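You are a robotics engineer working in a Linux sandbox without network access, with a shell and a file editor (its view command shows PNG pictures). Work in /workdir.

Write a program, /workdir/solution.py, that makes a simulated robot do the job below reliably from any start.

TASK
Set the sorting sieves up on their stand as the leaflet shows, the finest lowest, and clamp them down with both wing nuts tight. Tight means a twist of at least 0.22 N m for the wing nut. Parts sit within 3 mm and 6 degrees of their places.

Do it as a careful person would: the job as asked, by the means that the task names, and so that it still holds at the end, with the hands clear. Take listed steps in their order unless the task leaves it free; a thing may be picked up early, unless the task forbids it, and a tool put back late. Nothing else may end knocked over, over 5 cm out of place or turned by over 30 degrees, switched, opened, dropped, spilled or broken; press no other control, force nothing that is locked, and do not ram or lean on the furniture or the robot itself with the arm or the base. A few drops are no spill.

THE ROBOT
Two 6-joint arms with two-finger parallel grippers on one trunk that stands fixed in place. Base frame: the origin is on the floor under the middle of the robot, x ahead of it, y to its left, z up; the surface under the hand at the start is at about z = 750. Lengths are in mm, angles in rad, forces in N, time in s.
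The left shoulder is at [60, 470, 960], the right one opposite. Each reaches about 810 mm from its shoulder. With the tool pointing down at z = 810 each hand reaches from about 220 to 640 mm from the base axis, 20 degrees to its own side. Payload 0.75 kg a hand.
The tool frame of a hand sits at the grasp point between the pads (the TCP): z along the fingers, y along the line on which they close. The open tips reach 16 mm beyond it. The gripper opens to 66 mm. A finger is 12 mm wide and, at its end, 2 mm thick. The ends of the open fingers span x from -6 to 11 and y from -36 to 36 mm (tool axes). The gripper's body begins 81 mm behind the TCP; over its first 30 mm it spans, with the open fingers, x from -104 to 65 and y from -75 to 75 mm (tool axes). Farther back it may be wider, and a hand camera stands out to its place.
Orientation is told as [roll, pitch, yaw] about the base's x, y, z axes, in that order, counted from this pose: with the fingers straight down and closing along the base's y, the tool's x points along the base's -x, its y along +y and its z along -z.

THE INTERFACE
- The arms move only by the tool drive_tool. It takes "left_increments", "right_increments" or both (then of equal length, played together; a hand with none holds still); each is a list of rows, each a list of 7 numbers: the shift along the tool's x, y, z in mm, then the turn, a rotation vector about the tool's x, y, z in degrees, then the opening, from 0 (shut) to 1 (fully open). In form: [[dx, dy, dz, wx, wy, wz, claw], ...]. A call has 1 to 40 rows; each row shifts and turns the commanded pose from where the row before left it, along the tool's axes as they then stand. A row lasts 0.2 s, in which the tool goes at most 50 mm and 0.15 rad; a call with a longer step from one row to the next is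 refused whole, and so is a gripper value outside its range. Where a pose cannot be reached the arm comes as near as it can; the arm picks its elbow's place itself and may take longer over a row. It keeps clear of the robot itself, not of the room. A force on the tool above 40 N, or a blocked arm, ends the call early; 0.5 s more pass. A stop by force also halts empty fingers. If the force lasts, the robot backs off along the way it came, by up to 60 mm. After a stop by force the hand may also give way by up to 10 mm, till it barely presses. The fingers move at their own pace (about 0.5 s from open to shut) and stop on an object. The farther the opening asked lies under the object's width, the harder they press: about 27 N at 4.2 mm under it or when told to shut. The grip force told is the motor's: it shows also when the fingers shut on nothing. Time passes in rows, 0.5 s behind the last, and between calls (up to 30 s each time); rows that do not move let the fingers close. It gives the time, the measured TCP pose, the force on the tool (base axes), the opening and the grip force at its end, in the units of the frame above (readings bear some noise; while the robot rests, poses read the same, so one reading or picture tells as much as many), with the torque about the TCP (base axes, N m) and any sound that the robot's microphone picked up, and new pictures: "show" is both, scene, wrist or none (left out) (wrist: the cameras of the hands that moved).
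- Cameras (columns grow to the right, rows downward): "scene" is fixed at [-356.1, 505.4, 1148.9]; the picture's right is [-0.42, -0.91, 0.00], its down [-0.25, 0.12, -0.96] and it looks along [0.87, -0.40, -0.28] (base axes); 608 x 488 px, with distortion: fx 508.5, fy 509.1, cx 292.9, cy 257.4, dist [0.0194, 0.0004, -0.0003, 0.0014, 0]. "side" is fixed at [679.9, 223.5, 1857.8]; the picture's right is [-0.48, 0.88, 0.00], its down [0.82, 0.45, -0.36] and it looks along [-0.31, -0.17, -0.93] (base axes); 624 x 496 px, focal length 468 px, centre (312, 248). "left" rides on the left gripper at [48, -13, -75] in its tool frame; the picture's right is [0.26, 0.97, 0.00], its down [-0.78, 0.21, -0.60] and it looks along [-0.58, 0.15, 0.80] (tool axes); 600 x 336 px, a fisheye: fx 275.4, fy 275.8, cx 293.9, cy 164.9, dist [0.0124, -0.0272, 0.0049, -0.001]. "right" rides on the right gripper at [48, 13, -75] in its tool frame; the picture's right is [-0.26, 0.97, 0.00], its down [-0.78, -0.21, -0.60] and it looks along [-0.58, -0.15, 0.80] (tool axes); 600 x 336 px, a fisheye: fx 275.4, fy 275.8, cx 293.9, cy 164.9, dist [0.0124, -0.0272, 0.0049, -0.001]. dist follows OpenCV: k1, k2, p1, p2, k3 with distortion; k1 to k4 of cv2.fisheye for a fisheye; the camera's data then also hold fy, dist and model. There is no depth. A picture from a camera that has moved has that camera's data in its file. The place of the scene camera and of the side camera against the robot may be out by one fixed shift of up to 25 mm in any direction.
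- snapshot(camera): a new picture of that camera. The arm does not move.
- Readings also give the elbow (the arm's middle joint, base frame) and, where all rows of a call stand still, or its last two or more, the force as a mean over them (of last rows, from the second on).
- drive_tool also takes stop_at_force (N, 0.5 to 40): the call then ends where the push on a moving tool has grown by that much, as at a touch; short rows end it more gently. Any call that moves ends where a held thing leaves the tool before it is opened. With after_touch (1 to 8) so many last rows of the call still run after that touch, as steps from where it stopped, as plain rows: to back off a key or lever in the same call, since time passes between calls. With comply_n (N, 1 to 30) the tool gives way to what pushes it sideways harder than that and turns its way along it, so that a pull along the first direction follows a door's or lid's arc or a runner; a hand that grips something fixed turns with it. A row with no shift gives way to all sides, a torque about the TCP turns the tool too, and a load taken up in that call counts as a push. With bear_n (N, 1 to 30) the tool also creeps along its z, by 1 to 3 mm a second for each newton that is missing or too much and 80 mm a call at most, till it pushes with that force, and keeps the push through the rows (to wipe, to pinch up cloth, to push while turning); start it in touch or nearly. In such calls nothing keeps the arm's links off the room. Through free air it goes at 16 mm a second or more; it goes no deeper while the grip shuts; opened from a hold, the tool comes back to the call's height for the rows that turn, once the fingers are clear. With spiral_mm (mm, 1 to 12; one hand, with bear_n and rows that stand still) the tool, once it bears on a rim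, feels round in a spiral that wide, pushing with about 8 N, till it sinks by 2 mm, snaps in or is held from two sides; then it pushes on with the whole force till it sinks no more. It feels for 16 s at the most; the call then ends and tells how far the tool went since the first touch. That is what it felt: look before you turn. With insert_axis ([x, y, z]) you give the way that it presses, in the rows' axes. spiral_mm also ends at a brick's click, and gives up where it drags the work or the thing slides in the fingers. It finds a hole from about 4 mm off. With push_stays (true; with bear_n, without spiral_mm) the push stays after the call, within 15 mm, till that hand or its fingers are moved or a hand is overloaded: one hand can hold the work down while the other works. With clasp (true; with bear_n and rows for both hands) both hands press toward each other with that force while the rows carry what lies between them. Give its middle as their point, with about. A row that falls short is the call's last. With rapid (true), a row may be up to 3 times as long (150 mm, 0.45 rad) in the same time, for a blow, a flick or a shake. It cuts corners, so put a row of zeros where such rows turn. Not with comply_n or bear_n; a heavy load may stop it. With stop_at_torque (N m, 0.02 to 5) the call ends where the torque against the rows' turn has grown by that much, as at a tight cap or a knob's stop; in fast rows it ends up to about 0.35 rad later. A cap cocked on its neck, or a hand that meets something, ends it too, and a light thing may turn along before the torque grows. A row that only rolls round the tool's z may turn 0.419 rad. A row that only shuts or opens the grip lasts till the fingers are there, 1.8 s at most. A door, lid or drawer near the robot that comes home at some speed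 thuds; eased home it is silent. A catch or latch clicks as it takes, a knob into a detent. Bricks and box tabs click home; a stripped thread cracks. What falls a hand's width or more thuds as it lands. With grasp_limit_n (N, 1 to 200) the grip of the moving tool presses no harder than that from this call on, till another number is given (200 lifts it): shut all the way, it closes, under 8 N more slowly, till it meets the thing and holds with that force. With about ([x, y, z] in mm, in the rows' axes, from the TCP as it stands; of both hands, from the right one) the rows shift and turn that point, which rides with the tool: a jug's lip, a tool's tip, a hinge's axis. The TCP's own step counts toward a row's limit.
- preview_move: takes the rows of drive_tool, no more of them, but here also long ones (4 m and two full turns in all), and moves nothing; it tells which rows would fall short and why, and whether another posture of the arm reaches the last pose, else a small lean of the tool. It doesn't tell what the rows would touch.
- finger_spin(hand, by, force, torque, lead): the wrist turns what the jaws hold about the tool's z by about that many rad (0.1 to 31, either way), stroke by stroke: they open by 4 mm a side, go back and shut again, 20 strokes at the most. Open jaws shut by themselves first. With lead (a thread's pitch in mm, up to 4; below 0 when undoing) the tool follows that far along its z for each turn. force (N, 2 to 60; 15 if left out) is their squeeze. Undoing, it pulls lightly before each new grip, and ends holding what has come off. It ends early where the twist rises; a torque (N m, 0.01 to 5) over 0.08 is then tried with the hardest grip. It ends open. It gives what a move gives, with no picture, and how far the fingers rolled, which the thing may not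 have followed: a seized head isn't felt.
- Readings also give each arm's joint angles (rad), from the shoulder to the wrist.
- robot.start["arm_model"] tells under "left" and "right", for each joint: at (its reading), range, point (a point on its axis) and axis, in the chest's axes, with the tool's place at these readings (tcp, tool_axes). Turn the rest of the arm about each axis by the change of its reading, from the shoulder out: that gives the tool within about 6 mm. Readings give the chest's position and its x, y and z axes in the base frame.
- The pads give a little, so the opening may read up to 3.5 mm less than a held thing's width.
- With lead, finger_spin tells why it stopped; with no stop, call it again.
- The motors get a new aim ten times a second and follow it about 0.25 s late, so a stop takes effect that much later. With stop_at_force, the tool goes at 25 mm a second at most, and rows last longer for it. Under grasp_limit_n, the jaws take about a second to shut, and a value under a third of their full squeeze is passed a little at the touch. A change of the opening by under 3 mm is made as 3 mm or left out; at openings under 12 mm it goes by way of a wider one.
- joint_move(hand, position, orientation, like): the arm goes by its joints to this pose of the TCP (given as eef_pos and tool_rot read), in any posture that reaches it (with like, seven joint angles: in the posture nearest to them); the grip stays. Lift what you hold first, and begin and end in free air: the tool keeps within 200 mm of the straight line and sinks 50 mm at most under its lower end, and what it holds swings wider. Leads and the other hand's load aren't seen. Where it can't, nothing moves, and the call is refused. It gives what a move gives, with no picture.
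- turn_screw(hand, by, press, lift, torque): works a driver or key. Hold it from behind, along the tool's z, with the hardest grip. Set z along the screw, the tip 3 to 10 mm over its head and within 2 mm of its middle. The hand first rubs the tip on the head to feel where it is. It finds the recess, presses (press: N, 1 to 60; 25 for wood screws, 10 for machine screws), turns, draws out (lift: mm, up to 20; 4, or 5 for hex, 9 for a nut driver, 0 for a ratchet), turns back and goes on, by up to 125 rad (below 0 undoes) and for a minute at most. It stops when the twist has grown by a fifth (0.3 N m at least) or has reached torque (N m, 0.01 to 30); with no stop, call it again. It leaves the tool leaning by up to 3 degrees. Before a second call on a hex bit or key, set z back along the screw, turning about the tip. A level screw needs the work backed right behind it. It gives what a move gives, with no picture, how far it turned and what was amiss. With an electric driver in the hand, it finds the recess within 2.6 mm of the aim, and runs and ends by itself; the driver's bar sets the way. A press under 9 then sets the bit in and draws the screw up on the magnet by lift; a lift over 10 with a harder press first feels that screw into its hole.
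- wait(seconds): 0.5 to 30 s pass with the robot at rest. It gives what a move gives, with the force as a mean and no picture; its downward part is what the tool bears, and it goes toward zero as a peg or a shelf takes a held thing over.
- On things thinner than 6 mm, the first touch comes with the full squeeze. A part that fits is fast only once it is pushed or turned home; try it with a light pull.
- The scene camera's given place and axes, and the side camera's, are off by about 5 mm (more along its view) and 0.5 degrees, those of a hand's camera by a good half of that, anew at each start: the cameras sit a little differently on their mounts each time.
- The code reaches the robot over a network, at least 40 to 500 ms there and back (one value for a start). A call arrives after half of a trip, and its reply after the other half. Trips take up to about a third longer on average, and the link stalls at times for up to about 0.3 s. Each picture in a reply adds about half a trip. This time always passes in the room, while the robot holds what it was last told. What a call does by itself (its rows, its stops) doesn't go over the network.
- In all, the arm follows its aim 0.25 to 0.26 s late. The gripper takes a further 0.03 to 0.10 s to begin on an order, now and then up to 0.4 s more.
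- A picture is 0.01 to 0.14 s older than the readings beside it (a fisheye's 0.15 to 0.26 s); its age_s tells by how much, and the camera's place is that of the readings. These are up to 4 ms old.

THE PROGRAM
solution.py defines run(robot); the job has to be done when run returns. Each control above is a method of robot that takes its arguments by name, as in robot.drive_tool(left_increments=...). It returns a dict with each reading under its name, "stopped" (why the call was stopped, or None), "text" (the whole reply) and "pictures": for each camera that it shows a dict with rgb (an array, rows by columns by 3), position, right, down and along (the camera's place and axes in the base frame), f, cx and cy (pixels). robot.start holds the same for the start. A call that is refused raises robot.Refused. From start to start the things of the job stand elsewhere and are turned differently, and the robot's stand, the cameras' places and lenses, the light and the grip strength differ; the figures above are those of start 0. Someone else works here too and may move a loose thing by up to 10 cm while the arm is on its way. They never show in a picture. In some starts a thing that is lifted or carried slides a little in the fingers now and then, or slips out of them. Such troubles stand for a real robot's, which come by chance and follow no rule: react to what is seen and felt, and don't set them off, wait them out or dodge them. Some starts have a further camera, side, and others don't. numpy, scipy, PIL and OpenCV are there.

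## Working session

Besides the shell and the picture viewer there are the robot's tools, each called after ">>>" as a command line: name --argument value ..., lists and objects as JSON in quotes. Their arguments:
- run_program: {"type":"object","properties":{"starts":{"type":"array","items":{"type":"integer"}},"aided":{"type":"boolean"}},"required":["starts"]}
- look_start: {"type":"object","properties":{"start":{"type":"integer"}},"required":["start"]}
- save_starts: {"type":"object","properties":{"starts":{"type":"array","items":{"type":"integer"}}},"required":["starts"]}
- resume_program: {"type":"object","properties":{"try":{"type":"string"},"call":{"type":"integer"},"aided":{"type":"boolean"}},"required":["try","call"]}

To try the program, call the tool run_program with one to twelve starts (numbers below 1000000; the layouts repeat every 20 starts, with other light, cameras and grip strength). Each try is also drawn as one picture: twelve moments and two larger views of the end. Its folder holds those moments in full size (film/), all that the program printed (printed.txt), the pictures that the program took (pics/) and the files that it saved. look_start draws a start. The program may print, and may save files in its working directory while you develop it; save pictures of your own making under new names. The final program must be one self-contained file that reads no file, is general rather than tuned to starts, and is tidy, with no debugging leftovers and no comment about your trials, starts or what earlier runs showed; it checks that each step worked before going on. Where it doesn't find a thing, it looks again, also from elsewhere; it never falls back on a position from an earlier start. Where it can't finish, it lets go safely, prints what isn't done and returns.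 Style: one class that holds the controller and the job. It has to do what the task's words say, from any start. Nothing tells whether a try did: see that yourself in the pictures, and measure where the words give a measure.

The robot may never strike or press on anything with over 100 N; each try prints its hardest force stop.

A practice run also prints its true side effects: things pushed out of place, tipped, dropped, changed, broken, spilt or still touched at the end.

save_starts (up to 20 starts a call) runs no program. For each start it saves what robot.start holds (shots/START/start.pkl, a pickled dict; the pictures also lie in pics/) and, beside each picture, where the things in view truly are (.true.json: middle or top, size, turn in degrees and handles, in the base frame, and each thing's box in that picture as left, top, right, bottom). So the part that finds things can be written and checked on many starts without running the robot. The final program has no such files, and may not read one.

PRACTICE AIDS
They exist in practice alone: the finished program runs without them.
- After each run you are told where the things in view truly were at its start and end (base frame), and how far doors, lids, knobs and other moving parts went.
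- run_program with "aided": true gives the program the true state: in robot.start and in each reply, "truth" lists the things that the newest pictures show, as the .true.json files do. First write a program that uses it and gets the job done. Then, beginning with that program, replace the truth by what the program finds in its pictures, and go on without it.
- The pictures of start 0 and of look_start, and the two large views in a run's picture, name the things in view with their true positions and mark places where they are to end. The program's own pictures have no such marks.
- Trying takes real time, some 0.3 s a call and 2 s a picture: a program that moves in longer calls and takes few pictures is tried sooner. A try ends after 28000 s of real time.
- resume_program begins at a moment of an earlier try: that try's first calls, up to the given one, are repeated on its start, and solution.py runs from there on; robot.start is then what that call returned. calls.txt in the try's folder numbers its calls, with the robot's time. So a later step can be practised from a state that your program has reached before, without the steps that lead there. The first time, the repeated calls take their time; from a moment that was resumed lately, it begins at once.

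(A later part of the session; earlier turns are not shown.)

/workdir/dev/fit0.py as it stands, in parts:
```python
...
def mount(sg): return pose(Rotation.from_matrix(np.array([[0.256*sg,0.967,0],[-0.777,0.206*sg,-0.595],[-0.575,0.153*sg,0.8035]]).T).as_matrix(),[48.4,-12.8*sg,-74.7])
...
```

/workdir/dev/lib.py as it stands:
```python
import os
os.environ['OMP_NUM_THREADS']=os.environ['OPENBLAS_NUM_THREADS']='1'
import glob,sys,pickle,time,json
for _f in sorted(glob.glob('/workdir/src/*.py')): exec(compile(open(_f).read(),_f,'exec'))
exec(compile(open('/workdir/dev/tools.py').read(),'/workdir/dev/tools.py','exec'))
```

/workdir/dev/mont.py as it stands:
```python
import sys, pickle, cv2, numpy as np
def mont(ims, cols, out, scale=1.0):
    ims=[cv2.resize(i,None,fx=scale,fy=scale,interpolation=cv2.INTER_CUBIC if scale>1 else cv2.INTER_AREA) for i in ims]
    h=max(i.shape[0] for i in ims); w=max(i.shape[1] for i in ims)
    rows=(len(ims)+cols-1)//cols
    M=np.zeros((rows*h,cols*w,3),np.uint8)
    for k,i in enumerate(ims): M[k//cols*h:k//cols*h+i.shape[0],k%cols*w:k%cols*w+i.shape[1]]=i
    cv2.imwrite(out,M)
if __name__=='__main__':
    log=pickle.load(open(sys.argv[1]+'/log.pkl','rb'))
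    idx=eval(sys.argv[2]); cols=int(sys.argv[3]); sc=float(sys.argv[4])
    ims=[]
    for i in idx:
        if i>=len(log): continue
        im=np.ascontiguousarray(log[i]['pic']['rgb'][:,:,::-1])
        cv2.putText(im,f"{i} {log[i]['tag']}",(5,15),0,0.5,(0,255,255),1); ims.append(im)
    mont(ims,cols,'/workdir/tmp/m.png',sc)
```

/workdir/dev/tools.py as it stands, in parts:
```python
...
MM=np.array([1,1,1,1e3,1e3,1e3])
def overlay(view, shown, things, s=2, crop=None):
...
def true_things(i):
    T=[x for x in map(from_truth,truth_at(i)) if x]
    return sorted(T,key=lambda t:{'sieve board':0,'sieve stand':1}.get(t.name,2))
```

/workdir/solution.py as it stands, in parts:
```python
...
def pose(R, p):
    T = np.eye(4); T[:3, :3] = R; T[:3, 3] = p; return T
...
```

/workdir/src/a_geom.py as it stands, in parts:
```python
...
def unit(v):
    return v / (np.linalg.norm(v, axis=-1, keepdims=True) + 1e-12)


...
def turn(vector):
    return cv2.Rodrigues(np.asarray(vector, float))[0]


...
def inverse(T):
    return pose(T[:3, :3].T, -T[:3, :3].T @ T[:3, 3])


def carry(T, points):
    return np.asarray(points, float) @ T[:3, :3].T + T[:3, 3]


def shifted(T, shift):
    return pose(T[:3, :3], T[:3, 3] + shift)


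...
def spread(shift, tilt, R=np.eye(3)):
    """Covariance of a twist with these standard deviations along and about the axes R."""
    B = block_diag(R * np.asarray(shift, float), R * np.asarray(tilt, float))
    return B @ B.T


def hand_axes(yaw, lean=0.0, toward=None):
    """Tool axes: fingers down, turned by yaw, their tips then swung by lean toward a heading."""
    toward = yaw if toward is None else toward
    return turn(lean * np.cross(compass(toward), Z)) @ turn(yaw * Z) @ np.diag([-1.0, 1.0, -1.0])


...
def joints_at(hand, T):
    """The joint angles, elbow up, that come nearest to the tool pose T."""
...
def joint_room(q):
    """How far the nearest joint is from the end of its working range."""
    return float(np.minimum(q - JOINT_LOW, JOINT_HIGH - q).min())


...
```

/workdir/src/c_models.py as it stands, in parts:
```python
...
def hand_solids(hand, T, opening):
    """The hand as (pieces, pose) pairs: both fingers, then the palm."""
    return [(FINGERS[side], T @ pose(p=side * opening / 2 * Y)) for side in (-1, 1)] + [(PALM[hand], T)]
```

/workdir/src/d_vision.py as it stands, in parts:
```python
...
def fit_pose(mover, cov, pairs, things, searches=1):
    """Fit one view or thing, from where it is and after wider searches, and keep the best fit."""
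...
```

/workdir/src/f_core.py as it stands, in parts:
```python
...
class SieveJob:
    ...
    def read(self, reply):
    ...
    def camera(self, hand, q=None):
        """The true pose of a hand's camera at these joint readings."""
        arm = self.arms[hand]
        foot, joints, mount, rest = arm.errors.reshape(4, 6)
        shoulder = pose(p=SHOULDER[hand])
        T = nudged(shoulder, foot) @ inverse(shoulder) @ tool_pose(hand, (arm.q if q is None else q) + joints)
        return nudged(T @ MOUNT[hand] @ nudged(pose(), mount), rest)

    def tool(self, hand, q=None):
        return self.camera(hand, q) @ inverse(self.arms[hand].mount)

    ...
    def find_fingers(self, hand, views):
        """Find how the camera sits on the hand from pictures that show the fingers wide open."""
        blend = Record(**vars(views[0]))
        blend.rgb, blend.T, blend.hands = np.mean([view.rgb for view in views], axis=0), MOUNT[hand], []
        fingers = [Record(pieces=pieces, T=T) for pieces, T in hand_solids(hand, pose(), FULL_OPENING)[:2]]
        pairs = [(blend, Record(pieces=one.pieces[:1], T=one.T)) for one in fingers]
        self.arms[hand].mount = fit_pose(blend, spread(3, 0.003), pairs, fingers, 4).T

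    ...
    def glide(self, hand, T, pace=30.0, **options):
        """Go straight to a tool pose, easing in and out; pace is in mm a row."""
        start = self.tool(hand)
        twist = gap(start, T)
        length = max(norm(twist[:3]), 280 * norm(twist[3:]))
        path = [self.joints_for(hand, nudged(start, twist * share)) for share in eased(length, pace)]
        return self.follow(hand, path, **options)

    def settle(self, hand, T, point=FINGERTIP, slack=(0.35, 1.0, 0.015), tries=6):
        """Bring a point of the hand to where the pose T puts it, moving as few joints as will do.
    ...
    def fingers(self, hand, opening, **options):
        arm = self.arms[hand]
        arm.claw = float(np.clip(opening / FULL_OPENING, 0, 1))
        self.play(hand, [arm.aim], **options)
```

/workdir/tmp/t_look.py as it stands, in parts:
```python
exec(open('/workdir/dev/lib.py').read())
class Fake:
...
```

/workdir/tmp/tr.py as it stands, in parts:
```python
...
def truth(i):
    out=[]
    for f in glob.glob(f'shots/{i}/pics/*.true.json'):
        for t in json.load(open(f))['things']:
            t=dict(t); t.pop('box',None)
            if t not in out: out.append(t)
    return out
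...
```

```bash
cd /workdir && cat > dev/harness.py <<'EOF'
class Counted:
    def __init__(s, robot, n=0):
        s._r=robot; s.n=n; s.start=robot.start; s.Refused=robot.Refused; s.truth=robot.start.get('truth'); s.last=robot.start
    def __getattr__(s, k):
        f=getattr(s._r,k)
        def g(**kw):
            s.n+=1; r=f(**kw); s.last=r
            if r.get('truth'): s.truth=r['truth']
            for key in r:
                if 'sound' in key or 'heard' in key: print('   SOUND',key,r[key])
            return r
        return g
class DevMixin:
    nview=0
    def keep(s, view, tag=''):
        s.nview+=1; import os; os.makedirs('v',exist_ok=True)
        v=Record(**vars(view)); v.rgb=np.clip(view.rgb,0,255).astype(np.uint8)
        pickle.dump(dict(view=v,things=s.things,arms=s.arms,truth=s.robot.truth,tools={h:s.tool(h) for h in HANDS},tag=tag,call=s.robot.n),open(f'v/{s.nview:03d}.pkl','wb'))
    def look(s, hand, *a, **k):
        T0=s.camera(hand); v=super().look(hand,*a,**k); s.keep(v,sys._getframe(1).f_code.co_name)
        print(f'   look#{s.nview} c{s.robot.n} t{s.reply["t"]:.0f} {hand} {sys._getframe(1).f_code.co_name} {v.fit.share:.2f}/{v.fit.count}',(gap(T0,v.T)*MM).round(1))
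        return v
    def checkpoint(s, name):
        d={k:v for k,v in vars(s).items() if k!='robot'}; pickle.dump((s.robot.n,d),open(f'ck_{name}.pkl','wb')); print('CHECKPOINT',name,s.robot.n)
    def restore(s, path):
        s.robot.n,d=pickle.load(open(path,'rb')); vars(s).update(d)
    def true(s, name):
        return [(t['centre'],t['yaw'],t['tilt'],t['foot_top_z']) for t in s.robot.truth or [] if name in t['name']]
    def tell(s, hand, tag=''):
        a=s.arms[hand]; print(tag,f't{s.reply["t"]:.0f}','tip',carry(s.tool(hand),FINGERTIP),'F',a.force.round(1),'M',a.moment,'w',a.opening,s.reply[hand+'_grasp_force'],'e',((a.q-joints_at(hand,a.aim))*1e3).round(),s.reply['stopped'] or '')
class DevJob(DevMixin, SieveJob): pass
EOF
cat > dev/build.sh <<'EOF'
#!/bin/bash
# build.sh EXPERIMENT : dev build
cd /workdir
( echo "import os; os.environ['OMP_NUM_THREADS']=os.environ['OPENBLAS_NUM_THREADS']='1'"; cat src/*.py dev/tools.py dev/harness.py "$@" ) > solution.py; python3 -m py_compile solution.py
EOF
chmod +x dev/build.sh
cat > dev/show.py <<'EOF'
# show.py RUN "[idx]" cols scale [crop: thing-name-or-tip radius] [raw]
exec(open('/workdir/dev/lib.py').read())
run=glob.glob('/workdir/runs/'+sys.argv[1]+'*')[0]; ims=[]; sc=float(sys.argv[4])
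for i in eval(sys.argv[2]):
    if not os.path.exists(f'{run}/v/{i:03d}.pkl'): continue
    d=pickle.load(open(f'{run}/v/{i:03d}.pkl','rb')); v=d['view']; v.rgb=v.rgb.astype(np.float32); crop=None
    if len(sys.argv)>6:
        w=sys.argv[5]
        p=carry(d['tools'][w],FINGERTIP) if w in HANDS else eval(w) if w[0]=='[' else carry([t for t in d['things'] if w.rstrip('01') in t.name][int(w[-1]) if w[-1] in '01' else 0].T,[0,0,8])
        crop=(p,int(sys.argv[6]))
    shown=[] if 'raw' in sys.argv else list(d['things'])
    if 'palm' in sys.argv:
        o=OTHER[v.hand]; shown=[Record(pieces=p,T=T) for p,T in hand_solids(o,d['tools'][o],d['arms'][o].opening)]; v.hands=v.hands[:2]; d['things']=shown
    im=overlay(v,shown,d['things'],sc,crop); cv2.putText(im,f"{i} {v.hand} {d['tag']}",(5,15),0,0.5,(0,255,255),1); ims.append(im)
mont(ims,int(sys.argv[3]),'/workdir/tmp/m.png')
EOF
cat > dev/e4.py <<'EOF'
def at_tip(R,p): return pose(R,np.asarray(p,float)-R@FINGERTIP)
def eye_at(j,h,R,target,dist):
    d=unit(np.array([-0.33,0.14*SIDE[h],0.93])); return pose(R,np.asarray(target,float)-R@(j.arms[h].mount[:3,3]+dist*d))
def run(robot):
    j=DevJob(Counted(robot)); j.things=true_things(19); j.board,j.stand=j.anchors=j.things[:2]
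    print(j.robot.preview_move(right_increments=[[0,0,0,0,0,0,1],[0,0,10,0,0,0,1]]))
    for h in HANDS:
        s=SIDE[h]; views=[]
        for p,R in (((310,s*170,1030),hand_axes(0,0)),((350,s*170-20,950),hand_axes(-s*70*DEG,15*DEG,-s*45*DEG)),((390,s*140-20,940),hand_axes(s*30*DEG,25*DEG,-s*50*DEG))):
            j.glide(h,pose(R,p)); views.append(j.look(h))
        j.find_fingers(h,views); print(gap(MOUNT[h],j.arms[h].mount)*MM)
    rod=carry(j.stand.T,[0,-58,158])
    j.glide('left',shifted(j.tool('left'),80*Z))
    j.glide('left',eye_at(j,'left',hand_axes(-70*DEG,45*DEG),rod,185)); j.look('left')
    nut=[t for t in j.things if t.name=='wing nut' and t.truth['tilt']==0][0]; h='right'
    G=at_tip(hand_axes(0,35*DEG),carry(nut.T,[0,0,14]))@pose(p=6*Z)
    j.arms[h].claw=50/66
    j.glide(h,shifted(G,[-60,-20,120])); j.glide(h,shifted(G,[-20,0,45])); v=j.look(h)
    T0=nut.T; f=fit_pose(nut,spread([1.5,1.5,.1],[.002,.002,.05]),[(v,nut)],j.things); print('nut',gap(T0,nut.T)*MM,f.share,f.count)
    j.glide(h,G); n=j.robot.n; print('settled',j.settle(h,G),j.robot.n-n,gap(j.tool(h),G)*MM); j.look(h)
    j.fingers(h,0); j.tell(h,'shut'); j.look(h); grip=inverse(j.tool(h))@nut.T
    j.glide(h,shifted(G,[-30,0,190])); j.tell(h,'lifted')
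    N=pose(turn(90*DEG*Z)@T0[:3,:3],rod)
    j.glide(h,shifted(N,20*Z)@inverse(grip))
    for z in (6,2,2):
        G=shifted(N,z*Z)@inverse(grip); n=j.robot.n
        if z==6: j.glide(h,G)
        print('settled',j.settle(h,G,grip[:3,3]),j.robot.n-n,gap(j.tool(h),G)*MM)
        nut.T=T0=j.tool(h)@grip; vs=[j.look(k) for k in HANDS]
        f=fit_pose(nut,spread(1.5,.05),[(v,nut) for v in vs],j.things); print('nut',gap(T0,nut.T)*MM,f.share,f.count,j.true('wing'))
        grip=inverse(j.tool(h))@nut.T
    j.checkpoint('above')
    G=j.tool(h)
    for z in range(1,10):
        j.glide(h,shifted(G,-z*Z),learn=False); j.tell(h,f'down {z}'); nut.T=j.tool(h)@grip; print(nut.T[:3,3]-rod)
        if j.arms[h].force[2]>9: break
    [j.look(k) for k in HANDS]; print(j.true('wing'))
    j.checkpoint('pressed')
    j.glide(h,j.tool(h),learn=False); j.fingers(h,50); j.tell(h,'open'); j.robot.wait(seconds=1)
    [j.look(k) for k in HANDS]; print(j.true('wing'))
    j.checkpoint('open')
EOF
dev/build.sh dev/e4.py
```

```text
(no output)
```

>>> run_program --starts '[19]' --aided true

```text
start 19: the program ran to its end; ended at 76 s after 68 calls; force stops 0; side effects: none; picture: runs/005_start19/film.png
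truly, at the start (base frame, mm): catch pan middle [480.0, -275.0, 776.0], turned -90.0 degrees; fine sieve middle [375.0, 125.0, 776.0], turned -65.0 degrees; medium sieve middle [335.0, -161.0, 776.0], turned 87.0 degrees; coarse sieve middle [480.0, 235.0, 776.0], turned -15.0 degrees; sieve lid middle [329.0, 253.0, 774.0], turned 100.0 degrees; clamp yoke middle [360.0, -20.0, 764.0], turned -90.0 degrees; wing nut middle [485.0, -160.0, 768.0], turned -90.0 degrees; wing nut middle [393.0, -245.0, 766.0], turned 58.0 degrees; sieve board middle [425.0, -20.0, 754.0], turned -90.0 degrees; sieve stand middle [475.0, -20.0, 838.0], turned -90.0 degrees; cord lock barrel middle [595.0, 61.0, 758.0], turned 119.0 degrees; cord lock plunger middle [583.0, 120.0, 754.0], turned 10.0 degrees; cord lock barrel middle [602.0, 87.0, 758.0], turned -33.0 degrees; cord lock plunger middle [584.0, 142.0, 754.0], turned -132.0 degrees; cord lock barrel middle [608.0, 45.0, 758.0], turned 121.0 degrees; cord lock barrel middle [616.0, 69.0, 758.0], turned 16.0 degrees
truly, at the end (base frame, mm): catch pan middle [480.0, -275.0, 776.0], turned -90.0 degrees; fine sieve middle [375.0, 125.0, 776.0], turned -65.0 degrees; medium sieve middle [335.0, -161.0, 776.0], turned 87.0 degrees; coarse sieve middle [480.0, 235.0, 776.0], turned -15.0 degrees; sieve lid middle [329.0, 253.0, 774.0], turned 100.0 degrees; clamp yoke middle [360.0, -20.0, 764.0], turned -90.0 degrees; wing nut middle [454.0, -10.0, 780.0], turned -94.0 degrees; wing nut middle [394.0, -243.0, 766.0], turned 59.0 degrees; sieve stand middle [475.0, -20.0, 838.0], turned -90.0 degrees; sieve board middle [425.0, -20.0, 754.0], turned -90.0 degrees; cord lock plunger middle [585.0, 46.0, 754.0], turned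 -74.0 degrees; cord lock plunger middle [577.0, 62.0, 754.0], turned -98.0 degrees; cord lock barrel middle [608.0, 45.0, 758.0], turned 121.0 degrees; cord lock barrel middle [595.0, 61.0, 758.0], turned 119.0 degrees; cord lock plunger middle [585.0, 75.0, 754.0], turned -100.0 degrees; cord lock barrel middle [616.0, 69.0, 758.0], turned 16.0 degrees
2 -0.   0.5  0.4 -0.6]
nut [  0.19   0.32   0.05  -5.48   5.33 -22.04] 0.7630585720901343 152 [([475.0, -77.0, 929.0], 2.0, 0, [920.0, 939.0]), ([393.0, -245.0, 766.0], 58.0, 90, [759.0, 774.0])]
settled False 6 [ 0.54 -1.69 -1.04 11.4   7.6  13.93]
   look#15 c51 t64 left run 0.85/96 [ 0.   0.  -0.1  0.1  0.3 -0.1]
   look#16 c52 t64 right run 0.88/227 [-0.   0.1 -0.   0.3  0.3 -0.2]
nut [-0.02 -0.1   0.15  0.94  0.1  -3.71] 0.759115269267559 153 [([475.0, -76.0, 930.0], 2.0, 1, [920.0, 940.0]), ([393.0, -245.0, 766.0], 58.0, 90, [759.0, 774.0])]
CHECKPOINT above 52
down 1 t65 tip [474.52 -73.4  928.4 ] F [-1.4 -0.4  2.5] M [-0.08  0.07 -0.03] w 33.8 33.3 e [  1.  -1. -13.  -6.   9.   8.] 
[0.16 1.3  1.37]
down 2 t66 tip [474.4  -72.94 928.11] F [8.  6.1 0.5] M [-0.03 -0.01 -0.09] w 33.8 33.2 e [ -4.  16. -12.  -3.   9.   5.] 
[0.07 1.8  1.07]
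down 3 t66 tip [475.16 -72.81 927.32] F [9.  4.  0.7] M [-0.03  0.06  0.18] w 33.8 32.7 e [ -3.  15. -12.  -2.   4.  -4.] 
[0.82 1.92 0.28]
down 4 t67 tip [475.03 -72.7  927.22] F [6.4 3.6 6. ] M [-0.09  0.13  0.  ] w 33.8 32.8 e [ -4.  -4. -13.  -1.   1.  12.] 
[0.68 2.04 0.17]
down 5 t68 tip [475.06 -72.61 927.22] F [8.1 3.7 8.2] M [-0.17  0.12 -0.02] w 33.8 33.3 e [ -3.  -5. -15.  -4.   3.  14.] 
[0.72 2.12 0.18]
down 6 t69 tip [475.03 -72.57 927.23] F [4.3 2.4 6.4] M [-0.16  0.18  0.06] w 33.8 32.8 e [  5.  -5. -17.  -4.   6.  10.] 
[0.71 2.18 0.18]
down 7 t70 tip [475.05 -72.32 927.14] F [4.4 1.7 7.6] M [-0.2   0.18  0.03] w 33.8 33.7 e [ -4.  -7. -17.   1.  10.   5.] 
[0.76 2.46 0.08]
down 8 t71 tip [475.34 -71.16 926.57] F [4.  1.6 7.6] M [-0.15  0.07  0.15] w 33.8 33.1 e [ -4.  -8. -13.   8.   3.  -7.] 
[ 1.03  3.68 -0.51]
down 9 t72 tip [475.3  -70.93 926.47] F [3.1 0.8 7.1] M [-0.16  0.03  0.12] w 33.8 33.3 e [ -4.  -8. -15.  10.  -0.  -6.] 
[ 0.97  3.94 -0.61]
   look#17 c62 t72 left run 0.87/92 [ 0.   0.  -0.  -0.5 -0.2  0.2]
   look#18 c63 t72 right run 0.87/218 [-0.   0.1  0.   0.1 -0.6 -1. ]
[([476.0, -74.0, 927.0], 2.0, 5, [916.0, 937.0]), ([394.0, -243.0, 766.0], 59.0, 90, [754.0, 779.0])]
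CHECKPOINT pressed 63
   SOUND heard thud
open t74 tip [475.53 -70.86 926.62] F [1.9 1.7 0.7] M [ 0.01  0.1  -0.05] w 49.8 0.1 e [ 2.  4. -2. -6.  4.  4.] 
   look#19 c67 t74 left run 0.85/93 [ 0.   0.  -0.1 -0.2 -0.1  0.3]
   look#20 c68 t74 right run 0.84/221 [-0.1 -0.1 -0.1 -0.1  0.7  0.6]
[([454.0, -10.0, 780.0], -94.0, 0, [771.0, 790.0]), ([394.0, -243.0, 766.0], 59.0, 90, [754.0, 779.0])]
CHECKPOINT open 68
```

```bash
cd /workdir; head -42 runs/005_start19/printed.txt | cut -c1-420; python3 dev/show.py 005 "[9,10,15,16,17,18]" 3 4 right 70
```

```text
{'stopped': None, 'text': 'every row is in reach', 'every row is in reach': '', 'truth': [{'name': 'catch pan', 'centre': [480.0, -275.0, 776.0], 'size': [77.0, 77.0, 34.0], 'yaw': -90.0, 'tilt': 0, 'foot_top_z': [759.0, 793.0]}, {'name': 'fine sieve', 'centre': [375.0, 125.0, 776.0], 'size': [77.0, 77.0, 34.0], 'yaw': -65.0, 'tilt': 0, 'foot_top_z': [759.0, 793.0]}, {'name': 'medium sieve', 'centre': [335.0, -161.0,
   look#1 c3 t2 left run 0.73/152 [ -4.6   0.5  -5.8  54.3 -64.7 -57.4]
   look#2 c5 t6 left run 0.82/455 [ 1.2  2.2 -1.9 -5.1 -1.4  4.7]
   look#3 c7 t12 left run 0.81/260 [ 1.3 -3.   1.  -0.8 -3.1 -1.8]
[ 3.49 -0.73  1.3   1.37 -0.55 -2.38]
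   look#4 c9 t14 right run 0.92/171 [ -4.2   2.1  -5.1 -34.  -23.  -20.3]
   look#5 c11 t18 right run 0.83/451 [ 2.6 -4.2 -0.6  8.4  5.3 -5.3]
   look#6 c13 t23 right run 0.92/266 [1.  1.3 1.1 4.1 1.6 3.5]
[ 3.78  1.2   0.95  0.91 -0.42 -1.99]
   look#7 c16 t30 left run 0.88/102 [ 0.9 -0.2 -0.5  1.3  1.8  2.1]
   look#8 c19 t34 right run 0.69/157 [ 3.  -0.2  0.6 -2.6 -7.1 -6.8]
nut [-0.82 -0.68 -0.   -0.05  0.01 17.86] 0.7636196778902984 99
settled True 5 [ 0.27  0.16  0.7   1.78  0.02 -0.12]
   look#9 c26 t40 right run 0.58/89 [-0.2 -0.2 -0.4 -0.  -0.8 -0.1]
shut t42 tip [ 489.01 -159.17  767.83] F [0.3 0.6 0.2] M [-0.11  0.02 -0.02] w 33.8 33.3 e [  0.   1.  -4.   4.  -1. -12.] 
   look#10 c28 t42 right run 0.56/98 [ 0.  -0.1 -0.2  0.2  0.1 -0.4]
lifted t45 tip [ 458.12 -160.41  952.7 ] F [ 0.3  0.7 -4.9] M [ 0.1  -0.08 -0.02] w 33.8 33.3 e [ -1.  19.   7. -11.   3.  13.] 
settled False 7 [-0.18  0.    1.41  2.83 -6.1  -0.5 ]
   look#11 c38 t55 left run 0.86/99 [ 0.3 -0.  -0.  -0.1  0.5 -0.2]
   look#12 c39 t55 right run 0.84/226 [1.3 0.4 0.3 1.6 6.  1.7]
nut [ -0.11   2.1   -1.33   2.06  12.76 -48.91] 0.7619903101979393 151 [([475.0, -76.0, 930.0], -1.0, 1, [920.0, 940.0]), ([393.0, -245.0, 766.0], 58.0, 90, [759.0, 774.0])]
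settled True 3 [ 0.3  -0.31 -0.19  9.19  9.47  3.09]
   look#13 c43 t58 left run 0.87/97 [ 0.1 -0.  -0.  -0.1  0.2 -0. ]
   look#14 c44 t58 right run 0.88/229 [ 0.2  0.2 -0.   0.5  0.4 -0.6]
nut [  0.19   0.32   0.05  -5.48   5.33 -22.04] 0.7630585720901343 152 [([475.0, -77.0, 929.0], 2.0, 0, [920.0, 939.0]), ([393.0, -245.0, 766.0], 58.0, 90, [759.0, 774.0])]
settled False 6 [ 0.54 -1.69 -1.04 11.4   7.6  13.93]
   look#15 c51 t64 left run 0.85/96 [ 0.   0.  -0.1  0.1  0.3 -0.1]
   look#16 c52 t64 right run 0.88/227 [-0.   0.1 -0.   0.3  0.3 -0.2]
nut [-0.02 -0.1   0.15  0.94  0.1  -3.71] 0.759115269267559 153 [([475.0, -76.0, 930.0], 2.0, 1, [920.0, 940.0]), ([393.0, -245.0, 766.0], 58.0, 90, [759.0, 774.0])]
CHECKPOINT above 52
down 1 t65 tip [474.52 -73.4  928.4 ] F [-1.4 -0.4  2.5] M [-0.08  0.07 -0.03] w 33.8 33.3 e [  1.  -1. -13.  -6.   9.   8.] 
[0.16 1.3  1.37]
down 2 t66 tip [474.4  -72.94 928.11] F [8.  6.1 0.5] M [-0.03 -0.01 -0.09] w 33.8 33.2 e [ -4.  16. -12.  -3.   9.   5.] 
[0.07 1.8  1.07]
down 3 t66 tip [475.16 -72.81 927.32] F [9.  4.  0.7] M [-0.03  0.06  0.18] w 33.8 32.7 e [ -3.  15. -12.  -2.   4.  -4.] 
[0.82 1.92 0.28]
down 4 t67 tip [475.03 -72.7  927.22] F [6.4 3.6 6. ] M [-0.09  0.13  0.  ] w 33.8 32.8 e [ -4.  -4. -13.  -1.   1.  12.] 
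[0.68 2.04 0.17]
down 5 t68 tip [475.06 -72.61 927.22] F [8.1 3.7 8.2] M [-0.17  0.12 -0.02] w 33.8 33.3 e [ -3.  -5. -15.  -4.   3.  14.] 
[0.72 2.12 0.18]
down 6 t69 tip [475.03 -72.57 927.23] F [4.3 2.4 6.4] M [-0.16  0.18  0.06] w 33.8 32.8 e [  5.  -5. -17.  -4.   6.  10.] 
[0.71 2.18 0.18]
```

View /workdir/tmp/m.png

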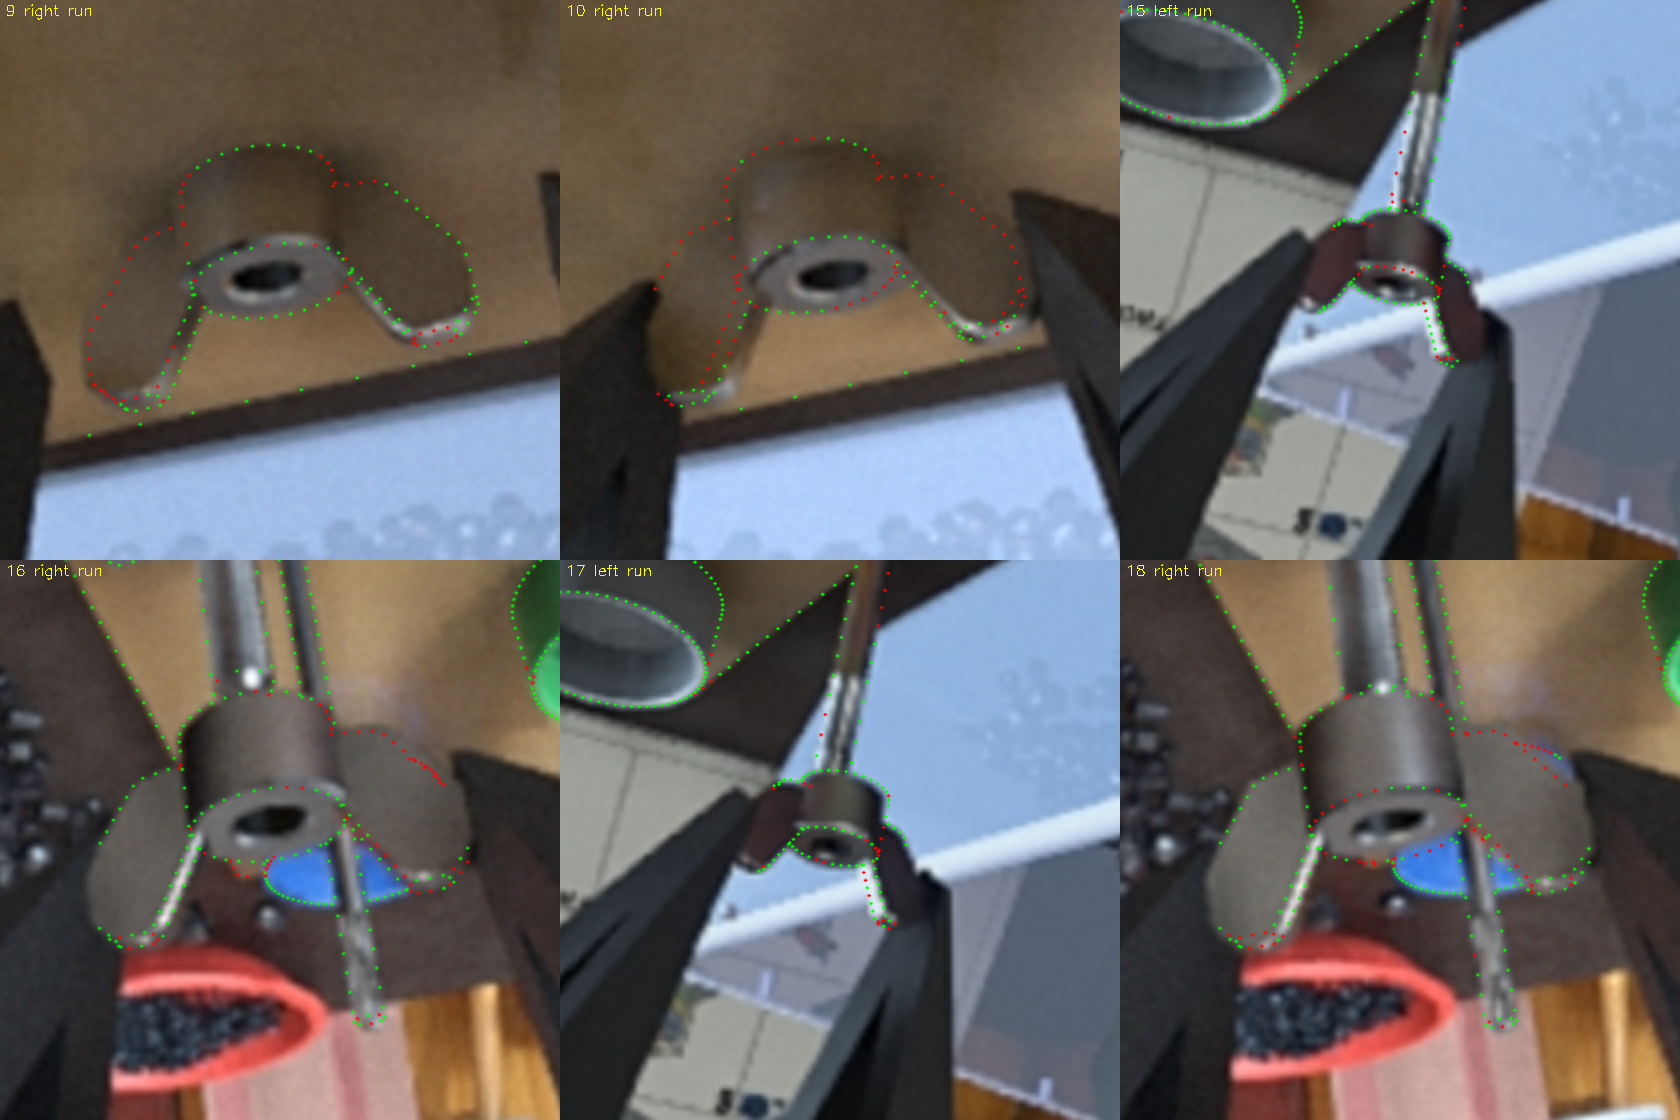

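```bash
cd /workdir
cat > dev/e5.py <<'EOF'
def at_tip(R,p): return pose(R,np.asarray(p,float)-R@FINGERTIP)
def run(robot):
    j=DevJob(Counted(robot)); L=[]; rng=np.random.default_rng(1); f0=j.follow; tag=['']
    def follow(h,path,**k):
        a=j.arms[h]; q0=a.q; e0=a.q-joints_at(h,a.aim); r=f0(h,path,**k)
        L.append(dict(h=h,tag=tag[0],q0=q0,want=path[-1],q=a.q,aim=joints_at(h,a.aim),e0=e0,T=a.read,F=a.force,jq=np.array(j.reply[h+'_joint angles'])[[0,1,3,4,5,6]]*JOINT_SIGN[h],n=len(path))); return r
    j.follow=follow
    for h in HANDS: j.glide(h,pose(hand_axes(0),(330,SIDE[h]*300,1030)))
    for h in HANDS:
        s=SIDE[h]
        for k in range(8):
            while True:
                T=at_tip(hand_axes(-s*rng.uniform(0,90)*DEG,rng.uniform(20,45)*DEG),(rng.uniform(430,570),s*rng.uniform(20,100),rng.uniform(945,960)))
                if joint_room(joints_at(h,T))>.1: break
            tag[0]='far'; j.glide(h,shifted(T,20*Z)); tag[0]='near'; j.glide(h,T); tag[0]='settle'; n=j.robot.n
            print(h,j.settle(h,T,tries=8),j.robot.n-n,gap(j.tool(h),T)*MM)
            tag[0]='settle2'; n=j.robot.n; T=shifted(T,[*rng.normal(0,1,2),-3])
            print(h,j.settle(h,T,tries=8),j.robot.n-n,gap(j.tool(h),T)*MM)
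        j.glide(h,pose(hand_axes(0),(330,SIDE[h]*300,1030)))
    pickle.dump(L,open('L.pkl','wb')); print(' '*3000)
EOF
dev/build.sh dev/e5.py
```

```text
(no output)
```

>>> run_program --starts '[19,13]' --aided true

```text
start 19: the program ran to its end; ended at 247 s after 252 calls; force stops 0; side effects: none; picture: runs/006_start19/film.png
truly, at the start (base frame, mm): catch pan middle [480.0, -275.0, 776.0], turned -90.0 degrees; fine sieve middle [375.0, 125.0, 776.0], turned -65.0 degrees; medium sieve middle [335.0, -161.0, 776.0], turned 87.0 degrees; coarse sieve middle [480.0, 235.0, 776.0], turned -15.0 degrees; sieve lid middle [329.0, 253.0, 774.0], turned 100.0 degrees; clamp yoke middle [360.0, -20.0, 764.0], turned -90.0 degrees; wing nut middle [485.0, -160.0, 768.0], turned -90.0 degrees; wing nut middle [393.0, -245.0, 766.0], turned 58.0 degrees; sieve board middle [425.0, -20.0, 754.0], turned -90.0 degrees; sieve stand middle [475.0, -20.0, 838.0], turned -90.0 degrees; cord lock barrel middle [595.0, 61.0, 758.0], turned 119.0 degrees; cord lock plunger middle [583.0, 120.0, 754.0], turned 10.0 degrees; cord lock barrel middle [602.0, 87.0, 758.0], turned -33.0 degrees; cord lock plunger middle [584.0, 142.0, 754.0], turned -132.0 degrees; cord lock barrel middle [608.0, 45.0, 758.0], turned 121.0 degrees; cord lock barrel middle [616.0, 69.0, 758.0], turned 16.0 degrees
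truly, at the end (base frame, mm): catch pan middle [480.0, -275.0, 776.0], turned -90.0 degrees; fine sieve middle [375.0, 125.0, 776.0], turned -65.0 degrees; medium sieve middle [335.0, -161.0, 776.0], turned 87.0 degrees; coarse sieve middle [480.0, 235.0, 776.0], turned -15.0 degrees; sieve lid middle [329.0, 253.0, 774.0], turned 100.0 degrees; clamp yoke middle [360.0, -20.0, 764.0], turned -90.0 degrees; wing nut middle [485.0, -160.0, 768.0], turned -90.0 degrees; wing nut middle [393.0, -245.0, 766.0], turned 58.0 degrees; cord lock barrel middle [536.0, 352.0, 758.0], turned -149.0 degrees; sieve leaflet middle [565.0, -490.0, 883.0], turned -165.0 degrees; cord lock plunger middle [573.0, 335.0, 754.0], turned -53.0 degrees; cord lock barrel middle [576.0, 351.0, 758.0], turned 106.0 degrees; cord lock plunger middle [578.0, 311.0, 754.0], turned -29.0 degrees; cord lock barrel middle [583.0, 281.0, 758.0], turned 144.0 degrees; cord lock plunger middle [585.0, 301.0, 754.0], turned -143.0 degrees; cord lock plunger middle [584.0, 250.0, 754.0], turned 64.0 degrees

start 13: the program ran to its end; ended at 219 s after 224 calls; force stops 0; side effects: none; picture: runs/006_start13/film.png
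truly, at the start (base frame, mm): catch pan middle [430.0, -375.0, 776.0], turned -90.0 degrees; fine sieve middle [300.0, 34.0, 776.0], turned 176.0 degrees; medium sieve middle [325.0, -270.0, 776.0], turned -40.0 degrees; coarse sieve middle [430.0, 135.0, 776.0], turned -15.0 degrees; sieve lid middle [315.0, 205.0, 773.0], turned -175.0 degrees; clamp yoke middle [310.0, -120.0, 764.0], turned -90.0 degrees; wing nut middle [435.0, -260.0, 768.0], turned -90.0 degrees; wing nut middle [280.0, -399.0, 766.0], turned 74.0 degrees; sieve board middle [375.0, -120.0, 754.0], turned -90.0 degrees; sieve stand middle [425.0, -120.0, 838.0], turned -90.0 degrees; cord lock plunger middle [527.0, -38.0, 754.0], turned -98.0 degrees; cord lock plunger middle [535.0, -25.0, 754.0], turned -100.0 degrees; cord lock plunger middle [533.0, 21.0, 754.0], turned 10.0 degrees; cord lock plunger middle [536.0, -4.0, 754.0], turned 163.0 degrees; cord lock plunger middle [535.0, -54.0, 754.0], turned -74.0 degrees; cord lock plunger middle [534.0, 42.0, 754.0], turned -132.0 degrees
truly, at the end (base frame, mm): catch pan middle [430.0, -375.0, 776.0], turned -90.0 degrees; fine sieve middle [300.0, 34.0, 776.0], turned 176.0 degrees; medium sieve middle [325.0, -270.0, 776.0], turned -40.0 degrees; coarse sieve middle [430.0, 135.0, 776.0], turned -15.0 degrees; sieve lid middle [315.0, 205.0, 773.0], turned -175.0 degrees; clamp yoke middle [310.0, -120.0, 764.0], turned -90.0 degrees; wing nut middle [435.0, -260.0, 768.0], turned -90.0 degrees; wing nut middle [280.0, -399.0, 766.0], turned 74.0 degrees; cord lock barrel middle [486.0, 252.0, 758.0], turned -149.0 degrees; sieve stand middle [425.0, -120.0, 838.0], turned -90.0 degrees; sieve board middle [375.0, -120.0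, 754.0], turned -90.0 degrees; small spring middle [521.0, 367.0, 757.0], turned -134.0 degrees; cord lock barrel middle [526.0, 251.0, 758.0], turned 106.0 degrees; small spring middle [532.0, 356.0, 757.0], turned -133.0 degrees; cord lock plunger middle [523.0, 235.0, 754.0], turned -53.0 degrees; small spring middle [540.0, 357.0, 757.0], turned -139.0 degrees
```

```bash
cd /workdir; cat > tmp/a6.py <<'EOF'
exec(open('/workdir/dev/lib.py').read())
np.set_printoptions(formatter={'float':lambda x:f'{x:5.1f}'})
L=pickle.load(open(glob.glob('runs/'+sys.argv[1])[0]+'/L.pkl','rb'))
for l in L[int(sys.argv[2]):int(sys.argv[3])]:
    print(l['h'][0],f"{l['tag']:7}",'want',np.clip((l['want']-l['q0'])*1e3,-99,99),'miss',(l['q']-l['want'])*1e3,'e',(l['q']-l['aim'])*1e3)
EOF
cut -d' ' -f1-3 runs/006_start*/printed.txt | tr '\n' ';' | sed 's/left //g;s/right //g'; echo; python3 tmp/a6.py 006_start19 2 60
```

```text
True 2;False 8;False 8;True 4;True 4;False 8;True 2;True 2;False 8;False 8;True 7;False 8;False 8;True 3;False 8;False 8;False 8;True 3;False 8;False 8;False 8;True 3;False 8;True 2;True 4;False 8;True 5;True 1;True 4;False 8;False 8;True 6;  ;True 3;False 8;False 8;True 5;True 4;False 8;False 8;False 8;False 8;False 8;False 8;True 2;False 8;True 1;False 8;False 8;False 8;False 8;False 8;True 6;False 8;False 8;False 8;True 1;True 2;False 8;False 8;False 8;False 8;False 8;False 8;False 8;  ;
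l far     want [-99.0  99.0 -99.0  99.0 -99.0  99.0] miss [  2.7  -1.8   6.7  -1.4   0.2  -2.5] e [  6.7 -10.8  13.7  -5.1   2.2  -3.6]
l near    want [ -2.7  23.1  29.7  15.9 -57.2 -14.5] miss [ -2.6   2.2 -11.2   2.6  10.8  -7.3] e [  3.0  -7.9 -10.2   1.1  12.9  -2.8]
l settle  want [  0.0   0.0   0.0   6.2   8.1   0.0] miss [ -0.2  -0.1   2.0  -9.6  10.1   4.1] e [  0.6  -2.8   4.7  -9.5   3.8   2.9]
l settle  want [  0.0   0.0   0.0  11.3 -13.4  -7.1] miss [  0.1   0.5  -0.6  -2.1  -1.8   1.6] e [  0.9  -2.2   2.0  -7.8   6.7   1.7]
l settle  want [  0.0   0.0   0.0   1.5   2.6   0.0] miss [ -0.2  -0.7   2.4   4.0  -2.6  -3.5] e [  0.6  -3.4   5.1  -3.0  -2.8  -4.2]
l settle2 want [  0.0   5.6   0.0   1.8   0.0  -3.3] miss [ -0.0  -3.2  -0.4  -3.5  -5.4   4.6] e [  0.8 -12.0   2.2  -8.1  -2.5   5.6]
l settle2 want [  0.0   3.2   0.0   3.4   6.5  -4.5] miss [  0.4  -0.6  -0.5   6.8   3.1  -8.6] e [  1.2 -11.3   2.1   0.1   1.4  -4.8]
l settle2 want [  0.0   0.0   0.0  -9.3  -2.1  10.8] miss [ -0.6   1.4  -1.3  -2.9   1.5  -0.1] e [  0.2  -2.5   1.4  -7.5   8.9  -2.7]
l settle2 want [  0.0   0.0   0.0   5.9   0.0  -2.5] miss [  0.0   0.1   0.2  -5.8  -0.3   2.4] e [  0.8  -3.7   2.8  -8.4   3.9   1.0]
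l settle2 want [  0.0   0.0   0.0   5.9   0.0  -2.5] miss [  0.0   0.0   0.0  -5.9   0.0   2.5] e [  0.8  -3.8   2.7 -11.9   4.2   2.6]
l settle2 want [  0.0   0.0   0.0   5.9   0.0  -2.5] miss [  0.0   0.0   0.0  -5.9   0.0   2.5] e [  0.8  -3.8   2.7 -15.5   4.2   4.1]
l settle2 want [  0.0   0.0   0.0   5.9   0.0  -2.5] miss [  0.4  -0.7   1.7   6.9   3.7  -0.5] e [  1.2  -4.6   4.4  -6.2   7.9   2.6]
l settle2 want [  0.0   0.0   0.0  -8.0  -6.1   0.0] miss [ -0.1   0.3  -0.4   7.5 -10.4  -3.0] e [  0.7  -3.5   2.3   1.2  -2.1  -2.9]
l far     want [-74.0 -22.9 -51.9  99.0  99.0 -99.0] miss [  2.2  13.8  -1.1  -0.2  -3.5   9.3] e [  6.2  17.1   9.9  -9.2  -3.4  12.0]
l near    want [ -2.2   6.5  38.7  28.6 -50.4 -44.7] miss [  0.3   4.8  -3.0   2.9   6.5  -1.0] e [  5.7  -6.2  -8.8  -6.2   8.6   7.4]
l settle  want [  0.0  -3.8   0.0  -6.8  -2.3   4.6] miss [ -0.6   3.6   2.3  -8.9  -0.2   5.7] e [  1.0  15.2   3.7 -10.8   5.8   3.1]
l settle  want [  0.0  -4.3   0.0  13.3  -2.8  -9.7] miss [ -0.2   2.1   2.1   5.8  -3.0  -4.5] e [  1.3  15.9   3.6  -1.5   2.9   3.2]
l settle  want [  0.0  -2.8   0.0  -2.7   0.0   0.0] miss [  0.6   2.4  -0.7   0.2   2.7  -2.7] e [  2.2  17.5   0.7  -7.0   3.7   0.2]
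l settle  want [  0.0   0.0   0.0  -2.9  -2.8   6.0] miss [ -0.1   0.3  -1.1   2.8  -2.5  -4.4] e [  1.4   4.5   0.4  -4.2   1.6  -3.6]
l settle  want [  0.0   0.0   0.0  -3.2   4.1   4.8] miss [ -0.2  -0.6   1.6   2.8  -5.4   2.1] e [  1.4   3.6   3.0  -2.5  -7.4   0.2]
l settle  want [  0.0   0.0   0.0   0.0   3.2  -4.9] miss [ -0.2   0.1  -1.2   6.9   0.8  -9.1] e [  1.3   4.3   0.2   3.1  -4.4  -4.1]
l settle  want [  0.0   0.0   0.0  -7.1   0.0  10.3] miss [  0.6  -0.5   0.7   4.3  -0.1  -5.3] e [  2.2   3.7   2.1   0.7  -1.2  -5.8]
l settle  want [  0.0   0.0   0.0  -7.0   0.0   7.1] miss [ -0.8   0.4  -0.7  10.5   1.7 -10.6] e [  0.7   4.6   0.7   9.4   0.6 -14.3]
l settle2 want [  0.0   3.7   0.0 -12.2  -2.7  10.4] miss [  0.9  -0.0   0.3  -9.6   5.3   8.8] e [  2.5  -8.2   1.7  -4.3   7.9  -1.3]
l settle2 want [  0.0   0.0   0.0   5.5  -6.5  -4.5] miss [ -0.1   0.1   0.8  -3.9  -1.0   4.5] e [  1.5   4.2   2.2  -7.8   4.7   4.1]
l settle2 want [  0.0   0.0   0.0   5.2   0.0  -5.9] miss [ -0.8   0.2  -1.1  -0.5  -0.8   1.6] e [  0.7   4.4   0.4  -6.8  -0.6   3.9]
l settle2 want [  0.0   0.0   0.0   3.4   2.9  -4.3] miss [  0.6  -0.8   1.8  -1.4   2.7   4.4] e [  2.1   3.4   3.3  -7.9  -2.0   7.6]
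l settle2 want [  0.0   0.0   0.0   0.0  -5.7  -2.9] miss [  0.1   0.2  -0.9  -1.1   0.0   0.2] e [  1.7   4.4   0.6  -5.1   5.2   6.1]
l far     want [-27.6 -23.7 -92.7  40.9  99.0 -99.0] miss [ -1.8  -5.4  10.5   9.1  -6.5  -2.4] e [  3.7  11.2  20.9   1.7  -9.6   3.6]
l near    want [  1.8  22.5  31.2  17.7 -46.7 -34.2] miss [ -1.4   0.7  -1.7   2.4   6.0  -2.6] e [ -3.8  -7.5  -9.3   0.5  11.2   1.9]
l settle  want [  0.0   0.0   0.0   1.7  -2.6   0.0] miss [ -0.2   0.5  -0.9  -2.8  -0.2  -0.7] e [  0.4   3.2   3.1  -3.3   8.6  -1.6]
l settle  want [  0.0   0.0   0.0   2.9   1.6   0.0] miss [ -0.5  -0.9   1.9   0.4   7.3  -1.6] e [  0.1   1.9   6.0  -1.8   0.3  -2.5]
l settle  want [  0.0   0.0   0.0   2.7  -9.4  -1.9] miss [  0.9  -0.3  -0.4   1.0  -2.4  -4.0] e [  1.4   2.5   3.7  -0.9   6.3  -1.0]
l settle  want [  0.0   0.0   0.0  -4.7   2.2   7.3] miss [ -1.0   0.9  -1.4   1.9   2.1  -4.3] e [ -0.4   3.6   2.7   1.4  -0.5  -9.0]
l settle2 want [  0.0   3.3   0.0 -23.4   0.0  17.5] miss [  0.7  -1.8  -0.5   2.8   1.2  -5.0] e [  1.3  -9.6   3.5   3.4   4.2 -12.4]
l settle2 want [  0.0   0.0   0.0  -6.4  -1.6   9.9] miss [ -0.3  -0.6   1.5   0.8  -6.8   1.6] e [  0.3   1.7   5.6   3.1   0.5  -8.7]
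l settle2 want [  0.0   0.0   0.0   1.6   5.0  -3.5] miss [ -0.3  -0.1   1.2  -0.8  -5.9   2.4] e [  0.3   2.1   5.3  -2.1  -7.3   2.9]
l settle2 want [  0.0   0.0   0.0   3.1   4.4  -4.7] miss [  1.0   1.0  -1.5  -4.8   5.9   1.3] e [  1.6   3.2   2.5  -6.6   0.9   3.2]
l settle2 want [  0.0   0.0   0.0   0.0  -4.6   3.0] miss [ -1.3   0.5  -1.0   0.9   3.1   2.6] e [ -0.7   2.7   3.1  -0.1   6.3  -6.8]
l settle2 want [  0.0   0.0   0.0   3.4   0.0  -7.0] miss [  0.2  -0.3  -0.7  -6.8   5.7   7.5] e [  0.8   2.0   3.4 -11.4   7.6  10.3]
l settle2 want [  0.0   0.0   0.0   5.6  -5.7  -5.6] miss [  0.4  -0.5   1.7   5.4  -2.4  -0.9] e [  1.0   1.7   5.7  -3.3   2.6   6.3]
l settle2 want [  0.0   0.0   0.0  -5.7   0.0   0.0] miss [ -0.6   0.2  -0.4   1.3  -1.2  -4.2] e [ -0.0   2.4   3.7   4.0  -0.1  -4.8]
l far     want [ 99.0 -74.2 -11.5 -99.0  99.0  99.0] miss [ -1.5   1.2  -8.2  -4.3   3.3   2.6] e [ -4.7  14.5   8.5  -0.8   1.9  -5.2]
l near    want [  1.5  14.1  53.2   1.1 -63.4   2.4] miss [  1.1   0.3   5.7  -3.5  -3.8   7.9] e [ -3.1  -8.5  -2.9  -9.0  -0.2   1.7]
l settle  want [  0.0  -2.9   0.0   0.0  -3.9  -5.0] miss [ -0.0  -2.4   0.3  -0.1  -1.2  -1.5] e [  0.5  11.7   3.6  -3.4   0.1   5.2]
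l settle  want [  0.0   0.0   0.0   0.0   0.0   1.2] miss [  0.0  -0.1  -0.1   2.2   4.0  -0.8] e [  0.5   1.9   3.2  -1.2   4.6  -2.3]
l settle  want [  0.0   0.0   0.0  -2.7  -2.6   1.9] miss [  0.4  -0.7   0.8  -2.1   4.1  -1.0] e [  0.8   1.3   4.1  -1.2   4.7  -3.0]
l settle  want [  0.0   2.8   0.0   0.0  -5.6   3.7] miss [  0.2  -0.8  -0.1  -2.7  -0.0   2.8] e [  0.6  -9.5   3.3  -6.7   3.0   0.3]
l settle  want [  0.0   0.0   0.0   3.0   0.0  -3.7] miss [ -0.2   1.4  -1.0   5.7   2.7  -5.8] e [  0.3   3.1   2.3  -2.0   4.5   0.0]
l settle  want [  0.0   0.0   0.0  -4.8   0.0   5.2] miss [  0.1  -0.4   0.2   2.4  -4.5  -5.2] e [  0.6   1.3   3.5   2.0  -2.7  -6.1]
l settle  want [  0.0   0.0   0.0  -2.9   3.2   5.5] miss [ -0.1  -0.2   1.0  -6.6  -4.9   4.5] e [  0.4   1.5   4.3  -5.5  -4.4   0.4]
l settle  want [  0.0   0.0   0.0   6.7   3.5  -4.3] miss [  0.1   0.1  -0.5  -4.9  -1.3   4.9] e [  0.6   1.8   2.8  -9.1  -3.7   7.3]
l settle2 want [  0.0   7.8   0.0   7.5 -10.2  -6.1] miss [  0.1  -4.7   0.2  -4.7  -4.5   2.7] e [  0.5 -13.9   3.5 -11.9  -1.4   8.0]
l settle2 want [  0.0   4.6   0.0   4.6   4.2  -2.7] miss [ -0.6  -0.9   2.1   3.8  -1.8  -5.0] e [ -0.1 -12.9   5.4  -6.2  -5.0   1.9]
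l settle2 want [  0.0   0.0   0.0  -2.0   0.0   3.4] miss [  1.1   1.3  -2.6   2.3   5.3  -0.9] e [  1.6   1.3   0.7  -0.6   3.4  -2.3]
l settle2 want [  0.0   0.0   0.0  -5.7  -2.8   3.9] miss [ -0.9   0.1  -0.5   4.8   3.3  -7.6] e [ -0.4   0.2   2.8   3.2   3.7  -9.5]
l settle2 want [  0.0   0.0   0.0  -1.6  -2.6   4.7] miss [  0.9  -0.3   0.5  -1.6   2.8  -1.7] e [  1.4  -0.3   3.8  -0.3   5.1  -8.2]
l settle2 want [  0.0   0.0   0.0  -1.5  -3.3   4.6] miss [ -0.5  -0.2   0.8  -4.5  -2.7   4.3] e [ -0.1  -0.2   4.2  -4.1   1.3  -3.2]
```

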